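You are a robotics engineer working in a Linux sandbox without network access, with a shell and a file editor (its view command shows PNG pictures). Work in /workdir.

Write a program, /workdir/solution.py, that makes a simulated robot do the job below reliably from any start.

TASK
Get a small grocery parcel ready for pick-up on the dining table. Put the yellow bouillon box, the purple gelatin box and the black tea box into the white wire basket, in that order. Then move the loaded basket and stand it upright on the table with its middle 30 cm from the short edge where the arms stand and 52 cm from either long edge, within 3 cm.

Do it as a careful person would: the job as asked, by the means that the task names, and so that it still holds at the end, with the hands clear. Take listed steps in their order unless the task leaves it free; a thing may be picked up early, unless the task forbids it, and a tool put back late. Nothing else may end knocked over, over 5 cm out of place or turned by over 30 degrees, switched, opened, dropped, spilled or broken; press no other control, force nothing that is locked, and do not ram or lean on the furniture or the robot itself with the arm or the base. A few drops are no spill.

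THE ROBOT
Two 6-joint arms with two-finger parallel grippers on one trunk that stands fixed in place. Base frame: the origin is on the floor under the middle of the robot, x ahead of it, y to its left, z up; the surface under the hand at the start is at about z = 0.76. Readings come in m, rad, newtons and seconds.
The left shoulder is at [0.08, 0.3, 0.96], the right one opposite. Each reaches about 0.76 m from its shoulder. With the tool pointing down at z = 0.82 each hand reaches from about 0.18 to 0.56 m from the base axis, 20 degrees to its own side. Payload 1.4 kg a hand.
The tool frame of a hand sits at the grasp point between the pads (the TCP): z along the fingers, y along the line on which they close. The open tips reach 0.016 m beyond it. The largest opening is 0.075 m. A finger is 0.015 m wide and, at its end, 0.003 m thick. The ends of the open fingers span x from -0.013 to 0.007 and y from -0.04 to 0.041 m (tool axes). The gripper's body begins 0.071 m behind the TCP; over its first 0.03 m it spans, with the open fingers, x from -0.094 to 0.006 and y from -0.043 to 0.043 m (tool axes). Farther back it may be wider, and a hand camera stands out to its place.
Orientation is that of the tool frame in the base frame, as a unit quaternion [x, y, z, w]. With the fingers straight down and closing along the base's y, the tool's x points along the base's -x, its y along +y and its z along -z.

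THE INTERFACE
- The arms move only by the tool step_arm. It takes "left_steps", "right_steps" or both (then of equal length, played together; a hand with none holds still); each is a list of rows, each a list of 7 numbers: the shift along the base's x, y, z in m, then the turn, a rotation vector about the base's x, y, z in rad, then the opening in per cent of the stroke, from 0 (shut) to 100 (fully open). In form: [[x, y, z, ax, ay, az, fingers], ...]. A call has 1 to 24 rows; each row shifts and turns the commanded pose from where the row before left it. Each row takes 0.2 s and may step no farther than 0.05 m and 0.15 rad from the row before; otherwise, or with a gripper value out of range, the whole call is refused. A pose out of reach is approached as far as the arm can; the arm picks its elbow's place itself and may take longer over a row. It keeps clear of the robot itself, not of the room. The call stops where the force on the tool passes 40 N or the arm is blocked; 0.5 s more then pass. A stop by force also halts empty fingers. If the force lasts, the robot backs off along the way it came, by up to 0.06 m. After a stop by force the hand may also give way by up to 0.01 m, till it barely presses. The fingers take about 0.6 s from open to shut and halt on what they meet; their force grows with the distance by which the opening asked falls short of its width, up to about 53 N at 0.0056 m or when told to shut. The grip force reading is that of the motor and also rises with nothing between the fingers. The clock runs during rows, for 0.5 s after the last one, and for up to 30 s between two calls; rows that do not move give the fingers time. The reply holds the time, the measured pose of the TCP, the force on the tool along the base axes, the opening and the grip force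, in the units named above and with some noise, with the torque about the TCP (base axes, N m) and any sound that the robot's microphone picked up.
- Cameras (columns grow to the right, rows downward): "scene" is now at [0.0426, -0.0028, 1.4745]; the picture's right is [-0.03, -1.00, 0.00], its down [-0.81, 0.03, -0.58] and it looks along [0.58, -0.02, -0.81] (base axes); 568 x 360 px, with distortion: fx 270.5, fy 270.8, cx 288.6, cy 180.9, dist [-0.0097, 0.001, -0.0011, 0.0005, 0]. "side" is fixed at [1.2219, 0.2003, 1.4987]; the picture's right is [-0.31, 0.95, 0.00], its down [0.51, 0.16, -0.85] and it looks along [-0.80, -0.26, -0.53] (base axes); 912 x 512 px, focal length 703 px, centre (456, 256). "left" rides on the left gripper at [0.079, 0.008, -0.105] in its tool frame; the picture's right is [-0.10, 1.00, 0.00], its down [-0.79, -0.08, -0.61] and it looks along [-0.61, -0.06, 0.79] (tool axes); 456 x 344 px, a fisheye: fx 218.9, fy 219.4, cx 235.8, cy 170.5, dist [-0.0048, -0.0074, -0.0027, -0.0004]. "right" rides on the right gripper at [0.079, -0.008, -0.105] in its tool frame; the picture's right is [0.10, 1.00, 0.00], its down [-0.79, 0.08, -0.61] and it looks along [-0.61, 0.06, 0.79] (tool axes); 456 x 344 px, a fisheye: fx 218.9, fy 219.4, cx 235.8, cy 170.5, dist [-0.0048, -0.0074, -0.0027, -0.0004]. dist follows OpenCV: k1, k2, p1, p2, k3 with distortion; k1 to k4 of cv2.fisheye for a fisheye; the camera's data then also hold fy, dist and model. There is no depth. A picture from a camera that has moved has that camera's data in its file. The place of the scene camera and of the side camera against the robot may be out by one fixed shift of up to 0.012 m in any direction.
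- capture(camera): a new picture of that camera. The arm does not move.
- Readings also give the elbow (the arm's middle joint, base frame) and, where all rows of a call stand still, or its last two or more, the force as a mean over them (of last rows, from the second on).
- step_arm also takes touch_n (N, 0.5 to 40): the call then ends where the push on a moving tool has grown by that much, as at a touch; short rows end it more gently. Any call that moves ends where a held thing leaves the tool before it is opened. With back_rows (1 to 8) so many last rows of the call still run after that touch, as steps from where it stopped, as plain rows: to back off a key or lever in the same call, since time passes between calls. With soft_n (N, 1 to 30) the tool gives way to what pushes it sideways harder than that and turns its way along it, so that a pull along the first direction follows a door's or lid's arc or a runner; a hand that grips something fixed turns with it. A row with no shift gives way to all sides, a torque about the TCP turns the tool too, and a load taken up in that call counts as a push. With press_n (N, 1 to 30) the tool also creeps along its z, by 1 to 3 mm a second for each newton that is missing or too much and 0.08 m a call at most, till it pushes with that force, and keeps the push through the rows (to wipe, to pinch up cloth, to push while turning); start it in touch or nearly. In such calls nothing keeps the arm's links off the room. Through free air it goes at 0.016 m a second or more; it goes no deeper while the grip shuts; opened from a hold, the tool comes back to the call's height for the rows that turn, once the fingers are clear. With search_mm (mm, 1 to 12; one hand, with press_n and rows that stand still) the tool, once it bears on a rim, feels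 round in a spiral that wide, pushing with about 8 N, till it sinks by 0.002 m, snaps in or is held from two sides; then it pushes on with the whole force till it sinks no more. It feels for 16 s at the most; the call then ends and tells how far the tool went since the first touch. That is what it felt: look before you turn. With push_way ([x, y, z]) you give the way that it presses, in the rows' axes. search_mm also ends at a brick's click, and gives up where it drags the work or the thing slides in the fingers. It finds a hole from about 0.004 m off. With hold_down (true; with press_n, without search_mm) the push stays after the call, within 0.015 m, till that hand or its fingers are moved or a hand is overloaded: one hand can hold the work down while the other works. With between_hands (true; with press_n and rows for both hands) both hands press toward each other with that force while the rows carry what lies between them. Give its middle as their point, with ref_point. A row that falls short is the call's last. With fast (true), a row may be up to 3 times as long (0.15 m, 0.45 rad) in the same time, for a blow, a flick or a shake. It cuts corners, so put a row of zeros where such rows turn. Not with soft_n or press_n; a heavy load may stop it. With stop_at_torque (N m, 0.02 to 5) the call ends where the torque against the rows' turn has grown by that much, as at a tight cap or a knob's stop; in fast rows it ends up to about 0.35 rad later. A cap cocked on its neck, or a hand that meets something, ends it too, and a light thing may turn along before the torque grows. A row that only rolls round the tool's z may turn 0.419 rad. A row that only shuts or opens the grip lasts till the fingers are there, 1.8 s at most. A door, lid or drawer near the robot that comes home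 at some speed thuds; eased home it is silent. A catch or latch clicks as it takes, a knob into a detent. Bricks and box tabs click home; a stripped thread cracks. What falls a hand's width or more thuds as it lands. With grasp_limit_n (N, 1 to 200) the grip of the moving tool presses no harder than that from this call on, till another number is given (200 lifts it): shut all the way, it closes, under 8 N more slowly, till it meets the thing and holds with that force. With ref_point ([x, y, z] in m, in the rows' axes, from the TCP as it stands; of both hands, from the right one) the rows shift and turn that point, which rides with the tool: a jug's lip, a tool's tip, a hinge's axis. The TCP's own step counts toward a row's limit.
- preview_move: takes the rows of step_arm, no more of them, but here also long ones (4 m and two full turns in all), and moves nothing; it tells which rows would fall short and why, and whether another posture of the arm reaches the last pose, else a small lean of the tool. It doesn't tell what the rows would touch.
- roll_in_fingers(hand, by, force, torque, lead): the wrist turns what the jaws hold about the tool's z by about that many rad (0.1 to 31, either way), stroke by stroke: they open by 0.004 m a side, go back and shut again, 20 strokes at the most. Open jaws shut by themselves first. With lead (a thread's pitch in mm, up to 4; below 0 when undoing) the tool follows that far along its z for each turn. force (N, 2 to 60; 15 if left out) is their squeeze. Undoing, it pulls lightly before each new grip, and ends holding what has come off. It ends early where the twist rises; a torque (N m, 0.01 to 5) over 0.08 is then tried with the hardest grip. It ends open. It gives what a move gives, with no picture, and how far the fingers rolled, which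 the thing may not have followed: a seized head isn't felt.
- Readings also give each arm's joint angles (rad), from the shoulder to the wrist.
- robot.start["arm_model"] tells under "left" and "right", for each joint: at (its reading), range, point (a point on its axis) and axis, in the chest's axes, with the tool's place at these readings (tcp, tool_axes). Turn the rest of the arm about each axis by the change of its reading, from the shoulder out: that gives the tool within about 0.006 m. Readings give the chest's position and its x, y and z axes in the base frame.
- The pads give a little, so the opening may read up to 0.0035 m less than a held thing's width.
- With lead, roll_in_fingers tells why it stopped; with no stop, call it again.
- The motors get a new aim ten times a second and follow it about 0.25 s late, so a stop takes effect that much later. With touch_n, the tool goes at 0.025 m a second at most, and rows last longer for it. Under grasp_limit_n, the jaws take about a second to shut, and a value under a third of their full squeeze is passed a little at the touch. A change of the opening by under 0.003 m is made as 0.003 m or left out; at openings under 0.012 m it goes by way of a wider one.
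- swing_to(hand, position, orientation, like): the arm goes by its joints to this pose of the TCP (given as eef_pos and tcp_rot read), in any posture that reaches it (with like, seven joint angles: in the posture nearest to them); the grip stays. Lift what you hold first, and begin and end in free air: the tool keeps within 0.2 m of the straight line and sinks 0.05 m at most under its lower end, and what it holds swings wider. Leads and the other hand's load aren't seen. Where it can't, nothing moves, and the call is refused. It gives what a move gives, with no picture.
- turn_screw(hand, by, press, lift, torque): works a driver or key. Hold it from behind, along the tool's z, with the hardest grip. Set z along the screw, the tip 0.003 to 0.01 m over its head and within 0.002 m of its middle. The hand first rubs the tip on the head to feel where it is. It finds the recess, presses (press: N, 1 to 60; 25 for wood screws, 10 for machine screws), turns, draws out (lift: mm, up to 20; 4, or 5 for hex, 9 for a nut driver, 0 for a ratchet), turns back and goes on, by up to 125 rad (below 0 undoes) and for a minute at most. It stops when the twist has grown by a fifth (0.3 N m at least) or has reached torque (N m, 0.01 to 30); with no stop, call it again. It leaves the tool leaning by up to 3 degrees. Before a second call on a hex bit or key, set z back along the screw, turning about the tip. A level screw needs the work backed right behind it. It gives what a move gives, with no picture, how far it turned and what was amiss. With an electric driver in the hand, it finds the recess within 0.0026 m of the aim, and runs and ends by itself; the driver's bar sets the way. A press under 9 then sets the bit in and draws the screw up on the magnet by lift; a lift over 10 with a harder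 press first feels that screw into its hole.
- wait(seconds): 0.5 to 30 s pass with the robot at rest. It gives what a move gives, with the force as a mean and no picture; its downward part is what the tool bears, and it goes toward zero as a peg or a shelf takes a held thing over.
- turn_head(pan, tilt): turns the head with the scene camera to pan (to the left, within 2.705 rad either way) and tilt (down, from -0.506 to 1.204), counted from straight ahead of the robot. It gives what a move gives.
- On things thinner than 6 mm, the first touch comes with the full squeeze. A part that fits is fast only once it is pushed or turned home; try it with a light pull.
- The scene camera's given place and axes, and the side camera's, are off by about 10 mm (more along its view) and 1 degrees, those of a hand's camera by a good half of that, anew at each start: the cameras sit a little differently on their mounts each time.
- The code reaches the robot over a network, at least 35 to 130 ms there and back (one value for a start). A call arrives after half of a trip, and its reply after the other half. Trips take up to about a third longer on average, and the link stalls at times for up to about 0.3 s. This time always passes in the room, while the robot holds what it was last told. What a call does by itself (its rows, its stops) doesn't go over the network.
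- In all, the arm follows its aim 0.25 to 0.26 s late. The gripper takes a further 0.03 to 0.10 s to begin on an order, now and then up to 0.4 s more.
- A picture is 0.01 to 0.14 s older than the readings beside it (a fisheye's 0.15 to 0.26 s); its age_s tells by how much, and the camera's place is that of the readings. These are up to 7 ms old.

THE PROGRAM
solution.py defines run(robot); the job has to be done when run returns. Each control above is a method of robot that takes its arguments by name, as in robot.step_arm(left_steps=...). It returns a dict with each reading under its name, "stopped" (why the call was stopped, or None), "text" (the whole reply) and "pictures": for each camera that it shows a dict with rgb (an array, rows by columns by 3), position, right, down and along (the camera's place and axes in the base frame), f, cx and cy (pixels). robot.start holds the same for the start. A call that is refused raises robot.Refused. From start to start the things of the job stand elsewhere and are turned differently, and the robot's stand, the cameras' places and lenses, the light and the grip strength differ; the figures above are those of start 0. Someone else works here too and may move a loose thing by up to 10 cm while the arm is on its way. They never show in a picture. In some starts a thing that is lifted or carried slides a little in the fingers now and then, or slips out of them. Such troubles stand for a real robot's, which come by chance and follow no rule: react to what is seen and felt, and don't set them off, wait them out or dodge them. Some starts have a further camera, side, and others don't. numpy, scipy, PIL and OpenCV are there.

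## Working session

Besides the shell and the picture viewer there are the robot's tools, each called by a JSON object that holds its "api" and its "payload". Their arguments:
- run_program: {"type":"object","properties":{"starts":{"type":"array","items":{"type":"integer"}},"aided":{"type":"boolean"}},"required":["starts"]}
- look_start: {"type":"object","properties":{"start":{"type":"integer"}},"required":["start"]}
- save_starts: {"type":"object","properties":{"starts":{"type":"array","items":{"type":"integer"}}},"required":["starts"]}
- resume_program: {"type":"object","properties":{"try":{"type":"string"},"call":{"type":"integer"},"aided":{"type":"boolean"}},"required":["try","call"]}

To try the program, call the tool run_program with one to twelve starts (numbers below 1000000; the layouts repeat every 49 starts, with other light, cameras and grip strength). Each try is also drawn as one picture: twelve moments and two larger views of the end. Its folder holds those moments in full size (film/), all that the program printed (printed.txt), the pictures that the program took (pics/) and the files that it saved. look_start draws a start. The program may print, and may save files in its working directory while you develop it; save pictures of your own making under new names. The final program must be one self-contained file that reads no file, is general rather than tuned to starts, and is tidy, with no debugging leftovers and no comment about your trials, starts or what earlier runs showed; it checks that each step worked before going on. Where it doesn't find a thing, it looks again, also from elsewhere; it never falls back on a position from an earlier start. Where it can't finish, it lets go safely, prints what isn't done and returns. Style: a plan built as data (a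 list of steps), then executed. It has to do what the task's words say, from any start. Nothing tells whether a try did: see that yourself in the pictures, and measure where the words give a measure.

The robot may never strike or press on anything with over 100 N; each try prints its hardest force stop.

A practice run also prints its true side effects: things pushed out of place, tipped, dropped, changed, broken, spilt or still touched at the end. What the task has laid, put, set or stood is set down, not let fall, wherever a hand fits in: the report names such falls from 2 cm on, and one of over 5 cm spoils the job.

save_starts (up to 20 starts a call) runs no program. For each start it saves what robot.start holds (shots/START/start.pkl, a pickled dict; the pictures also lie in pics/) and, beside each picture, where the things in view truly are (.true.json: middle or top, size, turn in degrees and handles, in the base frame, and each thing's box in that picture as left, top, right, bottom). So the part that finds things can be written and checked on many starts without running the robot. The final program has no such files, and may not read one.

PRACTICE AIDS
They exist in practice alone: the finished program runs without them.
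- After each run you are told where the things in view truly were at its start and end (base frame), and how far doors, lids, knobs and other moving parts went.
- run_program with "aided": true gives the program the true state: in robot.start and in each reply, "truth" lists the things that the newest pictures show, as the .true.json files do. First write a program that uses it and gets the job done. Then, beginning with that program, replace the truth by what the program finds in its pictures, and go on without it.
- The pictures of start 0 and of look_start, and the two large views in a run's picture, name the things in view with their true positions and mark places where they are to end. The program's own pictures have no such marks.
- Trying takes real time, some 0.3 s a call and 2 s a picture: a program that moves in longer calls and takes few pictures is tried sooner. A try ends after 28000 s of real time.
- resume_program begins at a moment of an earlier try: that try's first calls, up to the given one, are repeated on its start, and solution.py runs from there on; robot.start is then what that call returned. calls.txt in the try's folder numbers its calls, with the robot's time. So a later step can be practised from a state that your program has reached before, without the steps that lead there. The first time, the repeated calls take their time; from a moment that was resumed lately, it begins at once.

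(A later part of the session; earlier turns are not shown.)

```bash
cd /workdir && cat src/a_geometry.py src/d_space.py
```

```text
"""Pack three grocery boxes into a wire basket and stand the basket at its pick-up place.

The basket's wires serve as a calibration target for the arms and cameras. Everything after
that is planned in the calibrated frame, checked against fresh pictures and planned anew
when a thing is not where it was. Lengths are in m, angles in rad, poses are 4 x 4 matrices.
"""
import contextlib
import copy
import functools
from collections.abc import Callable
from dataclasses import dataclass, replace

import cv2
import numpy as np
from scipy.spatial.transform import Rotation

# ---------------------------------------------------------------------------- geometry

TABLE_Z = 0.76
TABLE_LENGTH, TABLE_WIDTH = 2.04, 1.04
GOAL_FROM_EDGE = 0.3
UP = np.array([0.0, 0.0, 1.0])
RNG = np.random.default_rng(0)


def pose(position=(0, 0, 0), turn=(0, 0, 0)):
    """Pose(s) from position(s) and rotation vector(s)."""
    position, turn = np.broadcast_arrays(np.asarray(position, float), np.asarray(turn, float))
    out = np.zeros(position.shape[:-1] + (4, 4))
    out[..., :3, :3] = Rotation.from_rotvec(np.array(turn).reshape(-1, 3)).as_matrix().reshape(
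        turn.shape + (3,))
    out[..., :3, 3] = position
    out[..., 3, 3] = 1
    return out


def flat_pose(x, y, yaw, z=TABLE_Z):
    """Level pose(s), on the table unless a height is given."""
    x, y, yaw, z = np.broadcast_arrays(x, y, yaw, z)
    return pose(np.stack([x, y, z], -1), yaw[..., None] * UP)


def twist(frame):
    """Position and rotation vector of a pose, as six numbers."""
    return np.r_[frame[:3, 3], Rotation.from_matrix(frame[:3, :3]).as_rotvec()]


def inv(frame):
    return np.linalg.inv(frame)


def place(frame, points):
    """Points (..., n, 3) given in a frame, in the axes that the frame is given in."""
    return points @ np.swapaxes(frame[..., :3, :3], -1, -2) + frame[..., None, :3, 3]


def shifted(frame, by):
    out = np.array(frame)
    out[..., :3, 3] += by
    return out


def difference(start, end):
    """The shift and turn in the base's axes that lead from one pose to another."""
    return np.r_[end[:3, 3] - start[:3, 3], Rotation.from_matrix(end[:3, :3] @ start[:3, :3].T).as_rotvec()]


def moved(frame, step):
    """Pose(s) after such a shift and turn."""
    return pose(frame[..., :3, 3] + step[..., :3], step[..., 3:]) @ shifted(frame, -frame[..., :3, 3])


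def between(start, end, count):
    """Poses on the straight way from one pose to another, both included."""
    return moved(start, np.linspace(0, 1, count)[:, None] * difference(start, end))


def stride(start, end):
    """The length of that way; a turn counts as the path of a point 0.3 m off its axis."""
    step = difference(start, end)
    return max(norm(step[:3]), 0.3 * norm(step[3:]))


def scattered(frames, sigma, count):
    """So many random poses about each of these, with a spread of six numbers in its own axes."""
    draws = RNG.normal(size=(count, 1, 6)) * sigma
    return (frames @ pose(draws[..., :3], draws[..., 3:])).reshape(-1, 4, 4)


def yaw_of(frame):
    return np.arctan2(frame[..., 1, 0], frame[..., 0, 0])


def norm(vectors):
    return np.sqrt(np.einsum("...i,...i", vectors, vectors))


def wrap(angle, period=2 * np.pi):
    return (angle + period / 2) % period - period / 2


def lattice(*axes):
    """Every combination of the values, one row each."""
    return np.stack(np.meshgrid(*axes, indexing="ij"), -1).reshape(-1, len(axes))


def jacobian(function, x, step=1e-5):
    """Value and derivative of a vector function."""
    value = function(x)
    return value, np.stack([function(x + step * e) - value for e in np.eye(len(x))], -1) / step


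# ---------------------------------------------------------------------------- arm kinematics

SIDE = {"left": 1.0, "right": -1.0}
ARM_BASE = {hand: np.array([0.06, 0.3 * side, 0.96]) for hand, side in SIDE.items()}
SHOULDER_OUT, UPPER_ARM, FOREARM, FOREARM_BEND, WRIST_LINK = 0.02, 0.264, 0.2522, 0.2402, 0.074
WRIST_TO_TCP = np.array([0.044, 0.0, 0.1662])
JOINT_LOW = np.array([-2.583, -1.536, 0.035, -1.536, 0.035, -2.059])
JOINT_HIGH = np.array([3.019, 2.059, 3.054, 1.536, 3.107, 2.059])
STRAIGHTEST_ELBOW = 0.5
HOME_JOINTS = np.array([0.0, 0.46, 1.62, 1.06, np.pi / 2, 0.0])


def forward(hand, joints):
    """Tool pose and the places of shoulder, elbow, wrist pitch joint and wrist centre."""
    side = SIDE[hand]
    base, upper, fore, pitch, yaw, roll = (joints[..., i, None] for i in range(6))
    out = np.cos(base) * [1, 0, 0] - side * np.sin(base) * [0, 1, 0]

    def link(angle):
        return np.sin(angle) * out + np.cos(angle) * UP

    pitch = upper + fore + pitch
    shoulder = ARM_BASE[hand] + SHOULDER_OUT * out
    elbow = shoulder + UPPER_ARM * link(upper)
    hinge = elbow + FOREARM * link(upper + fore - FOREARM_BEND)
    wrist = hinge + WRIST_LINK * link(pitch)
    z = link(pitch) * np.sin(yaw) - side * np.cross(UP, out) * np.cos(yaw)
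    x = link(pitch + np.pi / 2)
    x = x * np.cos(roll) - side * np.cross(z, x) * np.sin(roll)
    tool = np.zeros(joints.shape[:-1] + (4, 4))
    tool[..., :3, :3] = np.stack([x, np.cross(z, x), z], -1)
    tool[..., :3, 3] = wrist + tool[..., :3, :3] @ WRIST_TO_TCP
    tool[..., 3, 3] = 1
    return tool, np.stack([shoulder, elbow, hinge, wrist], -2)


def inverse(hand, tool):
    """Joint angles for tool pose(s); NaN where the arm is too short."""
    side = SIDE[hand]
    x, z = tool[..., :3, 0], tool[..., :3, 2]
    wrist = tool[..., :3, 3] - tool[..., :3, :3] @ WRIST_TO_TCP - ARM_BASE[hand]
    base = np.arctan2(wrist[..., 1], wrist[..., 0])
    out = np.stack([np.cos(base), np.sin(base), 0 * base], -1)
    pitch = np.arctan2((z * out).sum(-1), z[..., 2]) % (2 * np.pi)
    yaw = np.arccos(np.clip(-side * (z * np.cross(UP, out)).sum(-1), -1, 1))
    ahead = norm(wrist[..., :2]) - SHOULDER_OUT - WRIST_LINK * np.sin(pitch)
    height = wrist[..., 2] - WRIST_LINK * np.cos(pitch)
    cosine = (ahead ** 2 + height ** 2 - UPPER_ARM ** 2 - FOREARM ** 2) / (2 * UPPER_ARM * FOREARM)
    bend = np.arccos(np.where(np.abs(cosine) <= 1, cosine, np.nan))
    upper = np.arctan2(ahead, height) - np.arctan2(FOREARM * np.sin(bend),
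                                                   UPPER_ARM + FOREARM * np.cos(bend))
    fore = bend + FOREARM_BEND
    x0 = out * np.cos(pitch)[..., None] - UP * np.sin(pitch)[..., None]
    roll = np.arctan2((x * np.cross(z, x0)).sum(-1), (x * x0).sum(-1))
    return np.stack([-side * base, upper, fore, pitch - upper - fore, yaw, -side * roll], -1)


def within_limits(joints, margin=0.04):
    """Whether the joints are off their stops and the elbow is short of straight."""
    inside = (joints > JOINT_LOW + margin) & (joints < JOINT_HIGH - margin)
    return inside.all(-1) & (joints[..., 2] > STRAIGHTEST_ELBOW + 3 * margin)


def tool_pose(position, heading, tilt, roll=0.0):
    """Tool pointing down, swung up by tilt toward the heading and rolled about its own z."""
    heading, tilt, roll = (np.asarray(a, float)[..., None] for a in (heading, tilt, roll))
    return pose(position, heading * UP) @ pose(turn=(np.pi - tilt) * [0, 1, 0]) @ pose(turn=roll * UP)


# ---------------------------------------------------------------------------- free space

MAX_GAP = 0.075
ROOM_HALF_WIDTH = TABLE_WIDTH / 2 + 0.12
SAFE, ROOMY = 0.007, 0.022

# Spheres (x, y, z, radius) in the tool frame; a finger's y is counted from its inner face.
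FINGER_SPHERES = np.array([(x, r, z, r) for z, r, xs in (
    (0.013, 0.003, (0.003, -0.006)),
    (0.0, 0.004, (0.002, -0.008, -0.018)),
    (-0.018, 0.006, (0.0, -0.016, -0.033)),
    (-0.036, 0.009, (-0.003, -0.025, -0.046)),
    (-0.058, 0.013, (-0.007, -0.032, -0.057, -0.082))) for x in xs])
HAND_SPHERES = np.vstack([
    lattice([-0.008, -0.032, -0.056, -0.08], [-0.028, 0.0, 0.028], [-0.084], [0.017]),
    lattice([-0.044], [0.0], [-0.115, -0.14], [0.033]),
    lattice([0.0, 0.018, 0.036, 0.054, 0.07], [0.0], [-0.121], [0.007]),
    [(0.088, 0.0, -0.119, 0.021)]])
PALM_SPHERES, LINK_RADIUS = 14, 0.045


def gripper_spheres(gap):
    """Centres (..., n, 3) and radii of the spheres that fill a gripper with this opening."""
    spheres = np.vstack([FINGER_SPHERES, FINGER_SPHERES * [1, -1, 1, 1], HAND_SPHERES])
    sides = np.repeat([0.5, -0.5, 0.0], [len(FINGER_SPHERES)] * 2 + [len(HAND_SPHERES)])
    return spheres[:, :3] + np.multiply.outer(gap, sides)[..., None] * [0, 1, 0], spheres[:, 3]


def outside(*excess):
    """Signed distance from a cuboid, given how far a point exceeds its half size on each axis."""
    return np.sqrt(sum(np.maximum(e, 0) ** 2 for e in excess)) + np.minimum(functools.reduce(np.maximum, excess), 0)


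def coordinates(frame, points):
    """The x, y and z of points (..., n, 3) in the axes of a frame."""
    frame = frame.astype(np.float32)
    turned = np.swapaxes(frame[..., :3, :3], -1, -2)
    return np.moveaxis(turned @ np.swapaxes(points.astype(np.float32), -1, -2) - turned @ frame[..., :3, 3:], -2, 0)


@dataclass
class Block:
    """A cuboid: the pose(s) of its middle and its size along those axes."""
    pose: np.ndarray
    size: np.ndarray

    @property
    def middle(self):
        return self.pose[..., :3, 3]

    def distance(self, points):
        return outside(*(np.abs(c) - float(half) for c, half in zip(coordinates(self.pose, points), self.size / 2)))

    def grid(self):
        return lattice(*(np.linspace(-1, 1, int(length / 0.026) + 2) for length in self.size))

    def corners(self):
        return place(self.pose, lattice(*[(-0.5, 0.5)] * 3) * self.size)

    def offset(self, frame):
        """How far its corners would have to go, at the most, for it to have another pose."""
        return norm(replace(self, pose=frame).corners() - self.corners()).max()

    def footprint(self):
        """Points all over the underside."""
        grid = self.grid()
        return place(self.pose, grid[grid[:, 2] == -1] * self.size / 2)

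    def frame(self):
        """Points along the edges and over the underside."""
        grid = self.grid()
        return place(self.pose, grid[((np.abs(grid) == 1).sum(1) >= 2) | (grid[:, 2] == -1)] * self.size / 2)


TRUNK = [Block(pose((0.0, 0.0, 0.8)), np.array([0.32, 0.8, 0.26])),
         Block(pose((0.0, 0.0, 1.3)), np.array([0.12, 0.12, 0.8]))]


def beyond_wall(basket, points):
    """How far points are outside the basket's walls, seen from above; negative within them."""
    x, y, _ = np.abs(coordinates(basket, points))
    return outside(x - BASKET_HALF[0] + BASKET_CORNER, y - BASKET_HALF[1] + BASKET_CORNER) - BASKET_CORNER


def basket_distance(basket, points):
    """Distance from the basket's walls and handles."""
    x, y, z = np.abs(coordinates(basket, points))
    wall = outside(np.abs(beyond_wall(basket, points)), z - BASKET_RIM) - 0.003
    handle = outside(x - HANDLE_HALF, np.abs(y - HANDLE_OUT + 0.004), np.abs(z - HANDLE_Z + 0.004))
    return np.minimum(wall, handle - 0.009)


@dataclass
class Space:
    """What an arm has to keep clear of. The table's y runs across it, from the pick-up place."""
    table: np.ndarray
    basket: np.ndarray
    blocks: list

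    def plus(self, *blocks):
        return Space(self.table, self.basket, [*self.blocks, *blocks])

    def without_basket(self):
        return Space(self.table, None, self.blocks)

    def beside(self, points):
        """Distance from the things that stand on the table."""
        distance = np.ones(points.shape[:-1]) if self.basket is None else basket_distance(self.basket, points)
        return functools.reduce(np.minimum, [block.distance(points) for block in self.blocks], distance)

    def distance(self, points):
        """Distance from those things, from the table itself and from the room beside it."""
        room = ROOM_HALF_WIDTH - np.abs(coordinates(self.table, points)[1])
        return np.minimum(self.beside(points), np.minimum(points[..., 2] - TABLE_Z, room))

    def on_table(self, points):
        """How far points are within the table's edges."""
        x, y, _ = coordinates(self.table, points)
        return np.minimum(x + GOAL_FROM_EDGE, TABLE_WIDTH / 2 - np.abs(y))


class Arm:
    """One arm as the planner sees it. Joint angles are as they read, tool poses as they truly are."""

    def __init__(self, hand, calibration):
        self.hand, self.calibration = hand, calibration

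    def tool(self, joints):
        return self.calibration.tool(self.hand, joints)

    def joints(self, tool):
        return self.calibration.joints(self.hand, tool)

    def spheres(self, joints, gap, load=None):
        """Spheres that fill the forearm, the gripper and a block that it holds (tool frame)."""
        offsets, shift = self.calibration.arm_errors(self.hand)
        tool, links = forward(self.hand, joints + offsets)
        centres, radii = gripper_spheres(gap)
        blend = np.array([[0, 0.75, 0.25, 0], [0, 0.5, 0.5, 0], [0, 0.25, 0.75, 0], [0, 0, 1, 0], [0, 0, 0, 1]])
        parts = [(blend @ links, np.full(len(blend), LINK_RADIUS)), (place(tool, centres), radii)]
        if load is not None:
            points = load.frame()
            parts.append((place(tool, points), np.zeros(points.shape[-2])))
        return np.concatenate([part[0] for part in parts], -2) + shift, np.concatenate([part[1] for part in parts])

    def bodies(self, joints, gap):
        """The corners of convex bodies that cover the arm: the fingers and the palm first."""
        offsets, shift = self.calibration.arm_errors(self.hand)
        tool, links = forward(self.hand, joints + offsets)
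        centres, radii = gripper_spheres(gap)
        cube = lattice(*[(-0.8, 0.8)] * 3)
        corners = place(tool, centres)[:, None] + radii[:, None, None] * cube @ tool[:3, :3].T
        parts = np.split(corners, np.cumsum([len(FINGER_SPHERES), len(FINGER_SPHERES), PALM_SPHERES]))
        parts += [links[i:i + 2, None] + 1.5 * LINK_RADIUS * cube for i in range(3)]
        return [part.reshape(-1, 3) + shift for part in parts]

    def clearance(self, space, joints, gap, load=None):
        centres, radii = self.spheres(joints, gap, load)
        return (space.plus(*TRUNK).distance(centres) - radii).min(-1)

    def is_raised(self, joints, gap, load=None):
        """Whether the whole hand is higher than anything on the table."""
        centres, radii = self.spheres(joints, gap, load)
        return (centres[..., 2] - radii).min(-1) > TABLE_Z + HANDLE_Z + ROOMY

    def route(self, space, start, goal, gap, load=None):
        """Waypoints in joint space up to the goal, or None: directly, or over two raised postures."""
        ends = np.array([start, goal])
        end_tools = self.tool(ends)[:, :3, 3]
        end_room = self.clearance(space, ends, gap, load) - 0.002

        def cost(a, b):
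            """Length of straight moves, raised where they are tight and infinite where too tight."""
            length = norm((b - a) * [1.5, 1.5, 1.2, 0.8, 0.8, 0.5])
            joints = np.linspace(a, b, int(length.max() / 0.06) + 3)
            away = norm(self.tool(joints)[..., None, :3, 3] - end_tools)
            wanted = np.minimum((end_room + 0.12 * away).min(-1), ROOMY)
            room = self.clearance(space, joints, gap, load)
            tight = (wanted - room).max(0)
            blocked = (room < np.minimum(wanted, 1.5 * SAFE)).any(0)
            return np.where(blocked, np.inf, length + 100 * np.maximum(tight, 0))

        def exits(end):
            """Raised postures that can be reached straight from an end, the cheapest first."""
            postures = end + RNG.normal(size=(5000, 6)) * [0.25, 0.4, 0.3, 0.35, 0.2, 0.3]
            postures = postures[within_limits(postures, 0.06)][:1500]
            postures = postures[self.is_raised(postures, gap, load)]
            postures = np.vstack([postures[np.argsort(norm(postures - end))[:90]], [end]])
            costs = cost(np.broadcast_to(end, postures.shape), postures)
            best = np.argsort(costs)[:min(8, np.isfinite(costs).sum())]
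            return postures[best], costs[best]

        if cost(start, goal) < 1.5 * norm(goal - start) + 0.1:
            return [goal]
        (first, first_cost), (last, last_cost) = exits(start), exits(goal)
        if not len(first) or not len(last):
            return None
        i, j = lattice(np.arange(len(first)), np.arange(len(last))).T
        total = first_cost[i] + cost(first[i], last[j]) + last_cost[j]
        best = total.argmin()
        return [first[i[best]], last[j[best]], goal] if np.isfinite(total[best]) else None
```

```bash
cd /workdir && cat src/f_rig.py src/g_world.py src/c_boxes.py spy.py dog.py
```

```text
# ---------------------------------------------------------------------------- moving

PARKED = np.array([-0.5, -0.35, 1.85, 1.3, np.pi / 2, 0.0])
FRICTION = np.radians([0.17, 0.42, 0.42, 0.33, 0.33, 0.28])
MAX_SAG = np.radians(1.3)
MAX_ROWS, GENTLE = 24, 0.008


class Trouble(Exception):
    """Something did not go as planned."""


def longest_step(hand, postures):
    """The longest step between these postures, in m; a joint's turn counts as a path 0.25 m off its axis."""
    tools = forward(hand, postures)[0]
    return max(*map(stride, tools, tools[1:]), 0.25 * np.abs(np.diff(postures, axis=0)).max())


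def eased(postures, span):
    """The postures after the first as a running mean, so that the arm starts and stops without swaying."""
    padded = np.pad(postures, ((span - 1, span), (0, 0)), "edge")[1:]
    return np.lib.stride_tricks.sliding_window_view(padded, span, 0).mean(-1)


class Rig:
    """The robot with its latest readings. It commands a little beyond its aim, for friction and sag."""

    def __init__(self, robot):
        self.robot, self.reading = robot, robot.start
        self.calibration = Calibration()
        self.arms = {hand: Arm(hand, self.calibration) for hand in SIDE}
        self.opening, self.halted = dict.fromkeys(SIDE, MAX_GAP), set()
        self.command, self.aim, self.sent, self.lead, self.sag = {}, {}, {}, {}, {}
        self.start_afresh(SIDE)

    def start_afresh(self, hands):
        """Take note that the commanded poses are the measured ones."""
        for hand in hands:
            turn = Rotation.from_quat(self.reading[f"{hand}_tcp_rot"]).as_rotvec()
            self.command[hand] = pose(self.reading[f"{hand}_eef_pos"], turn)
            self.aim[hand] = self.sent[hand] = self.joints(hand)
            self.lead[hand] = self.sag[hand] = np.zeros(6)

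    def regain_command(self, hand):
        """A stop leaves the commanded pose only roughly known; an absolute move in free air makes it exact."""
        self.halted.discard(hand)
        self.start_afresh([hand])
        self.reading = self.robot.swing_to(hand=hand, position=list(self.reading[f"{hand}_eef_pos"]),
                                           orientation=list(self.reading[f"{hand}_tcp_rot"]))

    def joints(self, hand):
        return np.delete(self.reading[f"{hand}_joint angles"], 2)

    def tool(self, hand):
        return self.arms[hand].tool(self.joints(hand))

    def aimed_tool(self, hand):
        return self.arms[hand].tool(self.aim[hand])

    def gap(self, hand):
        return self.reading[f"{hand}_finger_gap"]

    def miss(self, hand):
        """How far the hand is from where it is meant to be."""
        return norm((self.tool(hand) - self.aimed_tool(hand))[:3, 3])

    def row(self, hand, joints):
        self.lead[hand] = np.clip(self.lead[hand] + 1.5 * (joints - self.sent[hand]), -FRICTION, FRICTION)
        before, self.sent[hand] = self.command[hand], joints
        self.command[hand] = forward(hand, joints + self.lead[hand])[0]
        return [*difference(before, self.command[hand]).tolist(), float(100 * self.opening[hand] / MAX_GAP)]

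    def follow(self, paths, **options):
        """Take the hands through postures, one a row, and raise Trouble if the robot stops short."""
        tracks = {hand: np.vstack([self.sent[hand], path + self.sag[hand]]) for hand, path in paths.items()}
        span = min(int(max(longest_step(*item) for item in tracks.items()) / GENTLE) + 1, 8)
        count = len(next(iter(paths.values())))
        for part in np.array_split(np.arange(count), (count - 1) // (MAX_ROWS - span) + 1):
            rows = {f"{hand}_steps": [self.row(hand, joints) for joints in eased(track[part[0]:part[-1] + 2], span)]
                    for hand, track in tracks.items()}
            self.reading = self.robot.step_arm(**rows, **options)
            if self.reading["stopped"]:
                self.halted.update(paths)
                self.start_afresh(paths)
                raise Trouble(self.reading["stopped"])
        self.aim.update({hand: path[-1] for hand, path in paths.items()})

    def travel(self, hand, waypoints, pace=0.03):
        """Go straight in joint space to one waypoint after another, at no more than this many m a row."""
        self.sag[hand] = np.zeros(6)
        for end in waypoints:
            count = 10 * longest_step(hand, np.linspace(self.aim[hand], end, 11)) / pace
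            self.follow({hand: np.linspace(self.aim[hand], end, int(count) + 2)[1:]})

    def trace(self, tools):
        """Take the hands through true tool poses, one a row."""
        paths = {hand: self.arms[hand].joints(poses) for hand, poses in tools.items()}
        if not all(within_limits(path, 0.0).all() for path in paths.values()):
            raise Trouble("the way is out of reach")
        self.follow(paths)

    def glide(self, tools, pace=0.01):
        """Take each hand straight to its true pose."""
        starts = {hand: self.aimed_tool(hand) for hand in tools}
        count = int(max(stride(starts[hand], tools[hand]) for hand in tools) / pace) + 2
        self.trace({hand: between(starts[hand], tools[hand], count)[1:] for hand in tools})

    def trim(self, hands, tolerance=0.0015):
        """Make up for what is left of sag and friction."""
        for gain in (0.75, 0.6, 0.4):
            if max(map(self.miss, hands)) < tolerance:
                return
            for hand in hands:
                sag = self.sag[hand] + gain * (self.aim[hand] - self.joints(hand))
                self.sag[hand] = np.clip(sag, -MAX_SAG, MAX_SAG)
            self.follow({hand: self.aim[hand][None] for hand in hands})

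    def fingers(self, hands, opening, **options):
        self.opening.update(dict.fromkeys(hands, opening))
        self.follow({hand: self.aim[hand][None] for hand in hands}, **options)

    def lower(self, hands, most):
        """Go on down in small steps until what the hands hold bears, so that they no longer follow."""
        def lags():
            return np.array([(self.tool(hand) - self.aimed_tool(hand))[2, 3] for hand in hands])

        free = lags()
        for _ in range(int(most / 0.007)):
            self.glide({hand: shifted(self.aimed_tool(hand), -0.007 * UP) for hand in hands}, 0.004)
            if (lags() - free).min() > 0.005:
                return
        raise Trouble("nothing bears what is being set down")

    def picture(self, camera):
        """A new view, blocked where the arms are in it."""
        picture = self.robot.capture(camera=camera)["pictures"][camera]
        view = View(camera, picture, self.joints(camera) if camera in SIDE else None)
        view.pose = self.calibration.camera(view)
        return view.behind([body for hand, arm in self.arms.items()
                            for body in arm.bodies(self.joints(hand), self.gap(hand))[:3 if hand == camera else None]])


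# ---------------------------------------------------------------------------- what is where

# How a box can rest: upright, upside down, flat or on end. Each turns its carton's axes into a block's.
STANCES = pose(turn=np.pi / 2 * np.array([(0, 0, 0), (2, 0, 0), (1, 0, 0), (0, 1, 0)]))
SURE = 0.2
# How uncertain a box's pose is before a look, in its own axes.
ROUGHLY = np.array([0.01, 0.01, 0, 0, 0, 0.12])
CLOSELY = np.array([0.006, 0.006, 0, 0, 0, 0.035])
IN_HAND = np.array([0.012, 0.001, 0.012, 0.01, 0.12, 0.01])


@dataclass
class Box(Block):
    """One of the grocery boxes as a block with x along its length and z up, when it rests."""
    stance: np.ndarray


def resting_box(name, stance, basket, x, y, yaw):
    """A box, or many, resting on the table or on the basket's floor."""
    size = np.abs(stance[:3, :3]) @ CARTONS[name].size
    frames = flat_pose(x, y, yaw, TABLE_Z + size[2] / 2)
    inside = beyond_wall(basket, frames[..., None, :3, 3]) < 0
    return Box(shifted(frames, inside * BASKET_FLOOR * UP), size, stance)


class World:
    """What the pictures have shown: the table, the basket, the boxes in it and the boxes elsewhere."""

    def __init__(self, rig):
        self.rig, self.calibration = rig, rig.calibration
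        self.table, self.loose, self.packed, self.handled = np.eye(4), {}, {}, set()

    @property
    def basket(self):
        return self.calibration.basket()

    @property
    def boxes(self):
        return self.loose | {name: replace(box, pose=self.basket @ box.pose) for name, box in self.packed.items()}

    def space(self, *without):
        return Space(self.table, self.basket, [box for name, box in self.boxes.items() if name not in without])

    def forget(self, name):
        self.loose.pop(name, None)
        self.packed.pop(name, None)

    def note(self, name, box):
        self.forget(name)
        if beyond_wall(self.basket, box.middle[None])[0] < 0:
            self.packed[name] = replace(box, pose=inv(self.basket) @ box.pose)
        else:
            self.loose[name] = box

    def look(self, camera):
        """Take a picture and follow the basket in it. The view, and whether it showed the basket."""
        view = self.rig.picture(camera)
        self.calibration.loosen_basket(0.001, 0.003)
        clear = view.behind([box.corners() for box in self.boxes.values()])
        seen = self.calibration.track(clear) or camera == "scene" and self.calibration.relocate(clear)
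        view.pose = self.calibration.camera(view)
        return view.behind(rods=wire_rods(self.basket)), seen

    def finder(self, view, name):
        others = [box.corners() for other, box in self.boxes.items() if other != name]
        return BoxFinder(view.behind(others), CARTONS[name])

    def sight(self, view, name, box, sigma):
        """The pose of a box that is expected about there, or None if the view does not show it there."""
        turned = np.abs(box.stance[:3, :3].T)
        sighting = self.finder(view, name).track(box.pose @ box.stance, np.r_[turned @ sigma[:3], turned @ sigma[3:]])
        return view.pose @ sighting.pose @ inv(box.stance) if merit(sighting) > SURE else None

    def rest(self, name, stance, frame):
        self.note(name, resting_box(name, stance, self.basket, frame[0, 3], frame[1, 3], yaw_of(frame)))

    def confirm(self, view, name, sigma=ROUGHLY):
        """Whether a box is seen about where it was. A distant view only corrects what is clearly off."""
        box = self.boxes.get(name)
        found = None if box is None else self.sight(view, name, box, sigma)
        if found is not None and (view.camera in SIDE or stride(box.pose, found) > 0.015):
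            self.rest(name, box.stance, found)
        return found is not None

    def resting_places(self, name, stance, yaws):
        """Where a box might rest: on the table, or in the basket once it has been in a hand."""
        places = lattice(np.arange(0.2, 1.0, 0.011), np.arange(-0.7, 0.7, 0.011), [TABLE_Z])
        half_width = (np.abs(stance[:3, :3]) @ CARTONS[name].size)[:2].min() / 2
        beyond = beyond_wall(self.basket, places)
        free = (np.abs(beyond) if name in self.handled else beyond) > half_width - 0.01
        places = places[free & (self.space().on_table(places) > -0.01)]
        return resting_box(name, stance, self.basket, places[:, :1], places[:, 1:2], yaws).pose.reshape(-1, 4, 4)

    def search(self, view, name):
        """Look for a box anywhere, resting in any way, and note where it seems to be."""
        finder, found = self.finder(view, name), []
        for number, stance in enumerate(STANCES):
            yaws = np.radians(np.arange(0, 180 if number < 2 else 360, 15))
            turned = np.abs(stance[:3, :3].T)
            sighting = finder.search(self.resting_places(name, stance, yaws) @ stance,
                                     np.r_[turned @ ROUGHLY[:3], turned @ ROUGHLY[3:]])
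            found.append((merit(sighting) * (0.85 if number else 1), number, view.pose @ sighting.pose @ inv(stance)))
            if found[0][0] > 1.6 * SURE:
                break
        sureness, number, frame = max(found)
        if sureness > (1.5 if name in self.boxes else 0.8) * SURE:
            self.rest(name, STANCES[number], frame)
# ---------------------------------------------------------------------------- the boxes in a picture


def yellowness(rgb):
    return (rgb[..., :2].min(-1) - rgb[..., 2]) / (rgb.max(-1) + 15) / 0.5


def purpleness(rgb):
    return (rgb[..., ::2].min(-1) - rgb[..., 1]) / (rgb.max(-1) + 15) / 0.2


def blackness(rgb):
    light = np.log(rgb[..., 0] + 10)
    return 0.45 + blur(light, 25) - light - 2 * np.maximum(np.maximum(yellowness(rgb), purpleness(rgb)) - 0.5, 0)


class Carton:
    """A kind of box: its size, how its colour is told and the white print on its faces.

    A patch of print is (axis of its face, half width, lower edge, upper edge, whiteness).
    """

    def __init__(self, size, tint, leniency, patches):
        self.size, self.tint, self.leniency = np.array(size), tint, leniency
        cells, edges = [], []
        for face in range(3):
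            u, v = np.delete(np.eye(3), face, 0)
            wide, high = u @ self.size / 2, v @ self.size / 2
            own = [patch[1:] for patch in patches if patch[0] == face]
            cells += self.face_cells(face, u, v, wide, high, own)
            for printed, (half, low, top, _) in [(0, (wide, -high, high, 0)), *((1, patch) for patch in own)]:
                for middle, out, way, length in ((low * v, -v, u, 2 * half), (top * v, v, u, 2 * half), *(
                        (s * half * u + (low + top) / 2 * v, s * u, v, top - low) for s in (1, -1))):
                    if not printed or middle @ out < np.abs(out) @ self.size / 2 - 0.001:
                        count = round(length / 0.005)
                        edges += [(face, printed, *(middle + way * length * ((i + 0.5) / count - 0.5)), *way, *out)
                                  for i in range(count)]
        cells, edges = np.array(cells), np.array(edges)
        self.cell_faces, self.cells = np.eye(3)[cells[:, 0].astype(int)], cells[:, 3:]
        self.cell_areas, self.cell_whites = cells[:, 1], cells[:, 2]
        self.edge_faces, self.printed = np.eye(3)[edges[:, 0].astype(int)], edges[:, 1] > 0
        self.edges, self.ways, self.outs = edges[:, 2:5], edges[:, 5:8], edges[:, 8:]

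    @staticmethod
    def face_cells(face, u, v, wide, high, patches):
        """A face cut into cells: (face, area, whiteness, place on the face) for each."""
        columns, rows = max(round(wide / 0.008), 4), max(round(high / 0.004), 4)
        fine = lattice(*((np.arange(5 * n) + 0.5) / (2.5 * n) * half - half for n, half in ((columns, wide), (rows, high))))
        white = sum((whiteness * ((np.abs(fine[:, 0]) < half) & (fine[:, 1] > low) & (fine[:, 1] < top))
                     for half, low, top, whiteness in patches), np.zeros(len(fine)))
        cells = np.c_[white, fine].reshape(columns, 5, rows, 5, 3).mean((1, 3)).reshape(-1, 3)
        return [(face, 4 * wide * high / len(cells), white, *(a * u + b * v)) for white, a, b in cells]


CARTONS = {
    "bouillon box": Carton((0.085, 0.0235, 0.072), yellowness, 1.25, [
        (0, 0.01, -0.036, 0.03, 0.9), (1, 0.016, -0.015, -0.001, 0.7)]),
    "gelatin box": Carton((0.085, 0.03, 0.075), purpleness, 0.9, [
        (0, 0.012, -0.0075, 0.03, 0.85), (0, 0.012, -0.0305, -0.0165, 0.6), (2, 0.034, -0.006, 0.006, 0.45),
        (1, 0.035, 0.0085, 0.021, 0.45), (1, 0.0125, -0.021, 0.004, 0.6), (1, 0.0425, -0.0375, -0.025, 0.8)]),
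    "tea box": Carton((0.12, 0.065, 0.075), blackness, 1.3, [
        (0, 0.026, -0.0075, 0.03, 0.85), (0, 0.026, -0.0305, -0.0165, 0.6), (2, 0.049, -0.006, 0.006, 0.45),
        (1, 0.05, 0.0085, 0.021, 0.45), (1, 0.0125, -0.021, 0.004, 0.7), (1, 0.06, -0.0375, -0.025, 0.8)])}


SIGHT_SIGMA = np.r_[[0.003] * 3, [0.01] * 3]


class BoxFinder:
    """Finds one kind of box in one picture, first by its colour and print and then by its edges."""

    def __init__(self, view, carton):
        self.view, self.carton = view, carton
        rgb = blur(view.rgb, 0.7)
        self.layers = np.dstack([np.log(rgb.min(2) + 12), np.clip(carton.tint(rgb), 0, 1), np.log(rgb.max(2) + 12)])

    def eye(self, frames):
        """The camera's place in the axes of boxes with these poses (camera axes)."""
        return -(frames[..., None, :3, 3] @ frames[..., :3, :3])

    def likeness(self, frames, layers):
        """How well the picture agrees with boxes at these poses, and the share of each that is in sight."""
        carton, eye = self.carton, self.eye(frames)
        faces, white = carton.cell_faces.astype(np.float32), carton.cell_whites.astype(np.float32)
        points = place(frames, carton.cells + faces * np.sign(eye) * carton.size / 2).astype(np.float32)
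        pixels, seen = self.view.visible(points)
        slant = np.maximum(np.abs(eye[:, 0]) - carton.size / 2, 0) @ faces.T
        whole = (carton.cell_areas * slant * self.view.focal[0] ** 2 / norm(points) ** 3).astype(np.float32)
        area = whole * seen
        light, tint = np.moveaxis(sample(layers, pixels), -1, 0)[:2]
        total = area @ faces + 1e-3

        def mean(values):
            return (area * values) @ faces / total

        match = (mean(light * white) - mean(light) * mean(white)) / np.sqrt(
            (mean(light ** 2) - mean(light) ** 2 + 0.006) * (mean(white ** 2) - mean(white) ** 2 + 0.002))
        agreement = match * np.abs(match) + mean((1 - white) * (tint - 0.45))
        return (agreement * total).sum(1) / total.sum(1), area.sum(1) / (whole.sum(1) + 1)

    def match(self, view, frame, reach):
        """For each point on the box's outline and print, the nearest step of the right kind across it."""
        carton, eye = self.carton, self.eye(frame)[0]
        points = carton.edges + carton.edge_faces * np.sign(eye) * carton.size / 2
        scan = Scan(view, frame, points, carton.ways, reach)
        outward = ((view.pixels(place(frame, points + 1e-3 * carton.outs))[0] - scan.pixels) * scan.across).sum(1)
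        crease = carton.outs @ eye > np.abs(carton.outs) @ carton.size / 2
        facing = carton.edge_faces @ (np.abs(eye) - carton.size / 2) / norm(eye - points)
        scan.seen &= np.where(carton.printed, facing > 0.25, (facing > 0) & ~crease)
        inward = -np.sign(outward)[:, None]
        white, tint, light = np.moveaxis(scan.profile(self.layers, inward) - scan.profile(self.layers, -inward), -1, 0)
        step = np.where(carton.printed[:, None], white, np.maximum(tint, 0) + 0.5 * np.abs(light))
        return scan.settle(step, step > 0.1, step)

    def candidates(self, frames, sigma, count):
        """A few distinct poses near any of these (camera axes), at which the box looks most like the picture."""
        for fineness in (1, 0.6, 0.35):
            layers = self.blurred(frames, 0.005 * fineness)
            likeness, shown = np.hstack([self.likeness(part, layers)
                                         for part in np.array_split(frames, len(frames) // 2000 + 1)])
            scores, best = likeness * np.sqrt(shown), []
            while len(best) < 6 * count * fineness and np.isfinite(scores.max()):
                best.append(frames[scores.argmax()])
                scores[norm(frames[:, :3, 3] - best[-1][:3, 3]) < 0.008] = -np.inf
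            frames = scattered(np.array(best), fineness * np.minimum(sigma, [0.006] * 3 + [0.14] * 3), 120)
        return best[:count]

    def blurred(self, frames, length):
        return blur(self.layers, length * self.view.focal[0] / np.median(norm(frames[:, :3, 3])) + 0.2)

    def fit(self, guess, sigma, start):
        scale = max(0.0012 * self.view.focal[0] / norm(start[:3, 3]), 0.7)
        fit = fit_lines(self.view, self.match, guess, np.diag(sigma + SIGHT_SIGMA) ** 2, scale, start)
        likeness, shown = np.ravel(self.likeness(fit.pose[None], self.blurred(start[None], 0.002)))
        return replace(fit, likeness=likeness * self.carton.leniency, shown=shown)

    def shows(self, expected):
        """The share of a box at this pose (base frame) that would be in sight."""
        return self.likeness((inv(self.view.pose) @ expected)[None], self.layers)[1][0]

    def track(self, expected, sigma):
        """The box about a pose (base frame) that is uncertain by sigma in the box's own axes."""
        guess = inv(self.view.pose) @ expected
        plain = self.fit(guess, sigma, guess)
        starts = self.candidates(scattered(guess, 1.5 * sigma, 500), sigma, 2)
        other = max((self.fit(guess, sigma, start) for start in starts), key=merit)
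        better = merit(other) > 1.25 * merit(plain) and other.matched > 0.9 * plain.matched
        return other if better else plain

    def search(self, guesses, sigma):
        """The box near any of many poses (base frame)."""
        frames = inv(self.view.pose) @ guesses
        frames = frames[self.view.visible(frames[:, :3, 3])[1]]
        starts = self.candidates(frames, sigma, 6) if len(frames) else []
        return max((self.fit(start, sigma, start) for start in starts), key=merit, default=UNSEEN)


def merit(sighting):
    """How sure it is that a sighting is of the box."""
    return sighting.likeness * sighting.share * min(sighting.shown / 0.5, sighting.matched / 30, 1)


import pickle, traceback, time as _t
TRUE=dict(zip(CARTONS,['bouillon box','box of gelatin','box of black tea']))
class Spy:
    def __init__(s,robot): s.r=robot; s.start=robot.start; s.log=[('start',None,robot.start)]; s.T={t['name']:t for t in robot.start.get('truth',[])}; s.Refused=robot.Refused; s.states={}; s.job=None; s.notes=open('notes.txt','w')
    def __getattr__(s,name):
        def f(**k):
            r=getattr(s.r,name)(**k); s.log.append((name,k,r))
            if name=='capture':
                for t in r.get('truth',[]): s.T[t['name']]=t
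                if s.job: s.states[len(s.log)-1]=s.job.rig.calibration.state.copy()
            for l in r['text'].split('\n'):
                if 'heard' in l or 'reach' in l: say('  !',l[:100])
            return r
        return f
SPY=[None]
def log_(*a): print(len(SPY[0].log)-1,*a,file=SPY[0].notes,flush=True)
def say(*a): log_(*a); print(len(SPY[0].log)-1,*a)
def xy(T): return f'({T[0,3]:.3f},{T[1,3]:.3f},{T[2,3]:.3f},{np.degrees(yaw_of(T)):.0f})'
def tr(n): t=SPY[0].T.get(TRUE.get(n,n)); return '' if not t else f"true({t['centre'][0]},{t['centre'][1]},{t['centre'][2]},{t['yaw']:.0f}) t{t.get('tilt',0)}"
def wrapm(cls,name,after=None,before=None):
    old=getattr(cls,name)
    def f(s,*a,**k):
        if before: before(s,*a)
        r=old(s,*a,**k)
        if after: after(s,r,*a)
        return r
    setattr(cls,name,f)
LAST=[None]
wrapm(BoxFinder,'track',lambda s,r,*a:LAST.__setitem__(0,r))
wrapm(BoxFinder,'search',lambda s,r,*a:log_('    search',s.view.camera,f'q{merit(r):.2f}',xy(s.view.pose@r.pose)))
wrapm(World,'sight',lambda s,r,v,n,b,sg:log_('  sight',v.camera,n[:3],'held' if sg is IN_HAND else '',f'q{merit(LAST[0]):.2f} l{LAST[0].likeness:.2f} s{LAST[0].share:.2f} v{LAST[0].shown:.2f}','exp',xy(b.pose),'got',xy(v.pose@LAST[0].pose),'' if r is None else f'd{1000*b.offset(r):.0f}',tr(n),'FAIL'*(r is None)))
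wrapm(World,'search',lambda s,r,v,n:log_('  SEARCH',v.camera,n[:3],xy(s.boxes[n].pose) if n in s.boxes else 'none',np.round(s.boxes[n].size,3) if n in s.boxes else '',tr(n)))
wrapm(World,'look',lambda s,r,c:log_(' look',c,r[1],xy(s.basket),tr('freezer basket')))
wrapm(Calibration,'relocate',lambda s,r,v:log_(' relocate',r,xy(s.basket())))
wrapm(Job,'transfer',None,lambda s,n,w:log_('TRANSFER',n[:3],s.arms[w.arm].hand,f"c{w.cost:.1f}{' detour' if w.detour else ''} tilt {np.degrees(np.arccos(-w.put[2,2])):.0f} askew",np.degrees(twist(inv(w.hold)@w.approach)[3:]).round(),xy(w.spot)))
wrapm(Job,'set_down',lambda s,r,w:s.load or log_('PUT',xy(w.spot)))
wrapm(Job,'sits_still',lambda s,r:r or log_('SLID'))
wrapm(Job,'drag',None,lambda s,h,n,w:log_('DRAG',n[:3],h,np.round(w.travel[-1],3),f'tilt {np.degrees(np.arccos(-w.tools[0][2,2])):.0f}'))
wrapm(Job,'carry',None,lambda s,t,g:log_('CARRY',xy(s.world.basket),xy(t),[round(float(x.cost),1) for x in g.values()]))
wrapm(Job,'recover',None,lambda s:log_('TROUBLE',_sys.exc_info()[1]))
wrapm(Rig,'fingers',lambda s,r,h,o:log_('   fingers',[(x[0],s.gap(x),round(1000*float(s.miss(x)),1)) for x in h]))
wrapm(Rig,'lower',lambda s,r,h,m:log_('   lowered',[round(1000*float((s.tool(x)-s.aimed_tool(x))[2,3]),1) for x in h]),lambda s,h,m:log_('   lower',[round(1000*float((s.tool(x)-s.aimed_tool(x))[2,3]),1) for x in h]))
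wrapm(Job,'__init__',lambda s,r,robot:setattr(robot,'job',s))
_new_puts=new_puts
def new_puts(*a):
    r=_new_puts(*a); log_('NEWPUT',r.cost[:1],xy(a[3]),xy(r.spot[0]) if len(r) else ''); return r
_plain=run
def run(robot):
    spy=SPY[0]=Spy(robot)
    try: _plain(spy)
    except BaseException: traceback.print_exc(); log_('CRASH',traceback.format_exc()); raise
    finally:
        w=spy.job.world; say('table',xy(w.table),'basket',xy(w.basket),'packed',[n[:3] for n in w.packed],f'cpu {_t.process_time():.0f}')
        pickle.dump((spy.log,spy.job.rig.calibration.state),open('log.pkl','wb')); pickle.dump(spy.states,open('states.pkl','wb'))
import os as _os, sys as _sys, threading as _th, time as _time
def _watch(cpu=700, wall=2400):
    t0=_time.monotonic()
    while _time.process_time()<cpu and _time.monotonic()-t0<wall: _th.Event().wait(2)
    print('WATCHDOG',_time.process_time(),_time.monotonic()-t0,flush=True)
    import ctypes
    ctypes.pythonapi.PyThreadState_SetAsyncExc(ctypes.c_ulong(_MAIN),ctypes.py_object(KeyboardInterrupt))
    _th.Event().wait(20); _os._exit(3)
_run=run
def run(robot):
    global _MAIN
    _MAIN=_th.get_ident()
    _th.Thread(target=_watch,daemon=True).start()
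    return _run(robot)
```

```bash
cd /workdir && ls runs | tail -40; for s in 7 6; do echo == $s; grep -E "DRAG|TRANSFER|CARRY|TROUBLE|PUT|fingers" runs/015_start$s/notes.txt | head -50; done
```

```text
007_start0
007_start10
007_start7
008_start16
008_start25
008_start31
009_start10
009_start2
009_start25
010_start0
010_start1
010_start12
010_start13
010_start29
010_start32
010_start4
010_start41
010_start48
010_start6
010_start7
010_start9
011_start13
011_start26
011_start62
012_start0
012_start1
013_start0
014_start0
015_start0
015_start11
015_start12
015_start14
015_start3
015_start32
015_start41
015_start5
015_start6
015_start7
015_start8
015_start9
== 7
54 TRANSFER bou left c5.8 tilt 18 askew [ 2. -0.  1.] (0.512,0.065,0.802,-136)
55    fingers [('l', 0.048, 4.0)]
67    fingers [('l', 0.0234, 2.2)]
86    fingers [('l', 0.0396, 8.2)]
88 PUT (0.512,0.065,0.802,-136)
96 TRANSFER gel right c5.6 tilt 48 askew [ 0. -0.  0.] (0.458,-0.007,0.803,110)
97    fingers [('r', 0.06, 2.4)]
112    fingers [('r', 0.0294, 2.1)]
129    fingers [('r', 0.0462, 3.5)]
131 PUT (0.458,-0.007,0.803,110)
147 CARRY (0.482,-0.049,0.760,0) (0.521,0.062,0.760,5) [0.1, 0.1]
149    fingers [('l', 0.0396, 1.5), ('r', 0.0402, 1.6)]
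170    fingers [('l', 0.0063, 2.4), ('r', 0.0057, 3.9)]
181    fingers [('l', 0.0402, 7.0), ('r', 0.0399, 10.3)]
188 DRAG tea right [-0.139 -0.049 -0.   ] tilt 48
189    fingers [('r', 0.0, 5.0)]
207    fingers [('r', 0.0381, 10.4)]
214 DRAG tea right [-0.139 -0.048 -0.   ] tilt 45
215    fingers [('r', 0.0, 3.2)]
233    fingers [('r', 0.0381, 7.4)]
240 DRAG tea right [-0.142 -0.041 -0.   ] tilt 42
241    fingers [('r', 0.0, 2.7)]
254    fingers [('r', 0.0381, 4.6)]
261 DRAG tea right [-0.14  -0.046 -0.   ] tilt 43
262    fingers [('r', 0.0, 3.1)]
280    fingers [('r', 0.0381, 9.6)]
287 DRAG tea right [-0.129 -0.027 -0.   ] tilt 46
288    fingers [('r', 0.0, 3.3)]
305    fingers [('r', 0.0381, 9.3)]
312 DRAG tea right [-0.126 -0.028 -0.   ] tilt 50
313    fingers [('r', 0.0, 4.1)]
331    fingers [('r', 0.0381, 12.4)]
337 DRAG tea right [-0.14 -0.03 -0.  ] tilt 45
338    fingers [('r', 0.0, 3.2)]
352    fingers [('r', 0.0381, 6.4)]
359 DRAG tea right [-0.145 -0.015 -0.   ] tilt 48
360    fingers [('r', 0.0, 3.5)]
376    fingers [('r', 0.0381, 12.5)]
== 6
61 TRANSFER bou right c7.5 tilt 52 askew [ 5.  0. 13.] (0.546,-0.109,0.802,60)
62    fingers [('r', 0.063, 1.1)]
69 TROUBLE things are not seen where they were
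77 TRANSFER bou right c8.9 tilt 52 askew [17. -0.  8.] (0.527,-0.106,0.802,91)
78    fingers [('r', 0.06, 1.7)]
95    fingers [('r', 0.0234, 1.3)]
111    fingers [('r', 0.0394, 2.1)]
113 PUT (0.527,-0.106,0.802,91)
119 CARRY (0.515,-0.209,0.760,0) (0.504,0.014,0.760,-2) [0.0, 0.1]
121    fingers [('l', 0.04, 3.1), ('r', 0.0394, 2.1)]
140    fingers [('l', 0.0058, 6.6), ('r', 0.0115, 4.1)]
149    fingers [('l', 0.0398, 6.6), ('r', 0.04, 10.6)]
158 TRANSFER gel right c8.2 tilt 10 askew [-0.  0.  0.] (0.466,-0.099,0.803,178)
159    fingers [('r', 0.058, 2.0)]
170    fingers [('r', 0.0293, 3.3)]
188    fingers [('r', 0.0464, 5.8)]
190 PUT (0.466,-0.099,0.803,178)
205 DRAG tea right [-0.149 -0.011 -0.   ] tilt 45
206    fingers [('r', 0.0, 3.6)]
224    fingers [('r', 0.0379, 6.9)]
238 DRAG tea right [-0.15  -0.006 -0.   ] tilt 48
239    fingers [('r', 0.0, 4.4)]
257    fingers [('r', 0.0379, 8.1)]
265 DRAG tea right [-0.147 -0.016 -0.   ] tilt 45
266    fingers [('r', 0.0, 6.5)]
284    fingers [('r', 0.0379, 7.8)]
292 DRAG tea right [-0.149 -0.005 -0.   ] tilt 49
293    fingers [('r', 0.0, 4.6)]
311    fingers [('r', 0.0379, 5.6)]
323 DRAG tea right [-0.147  0.008 -0.   ] tilt 48
324    fingers [('r', 0.0, 7.5)]
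339    fingers [('r', 0.0, 81.7)]
```

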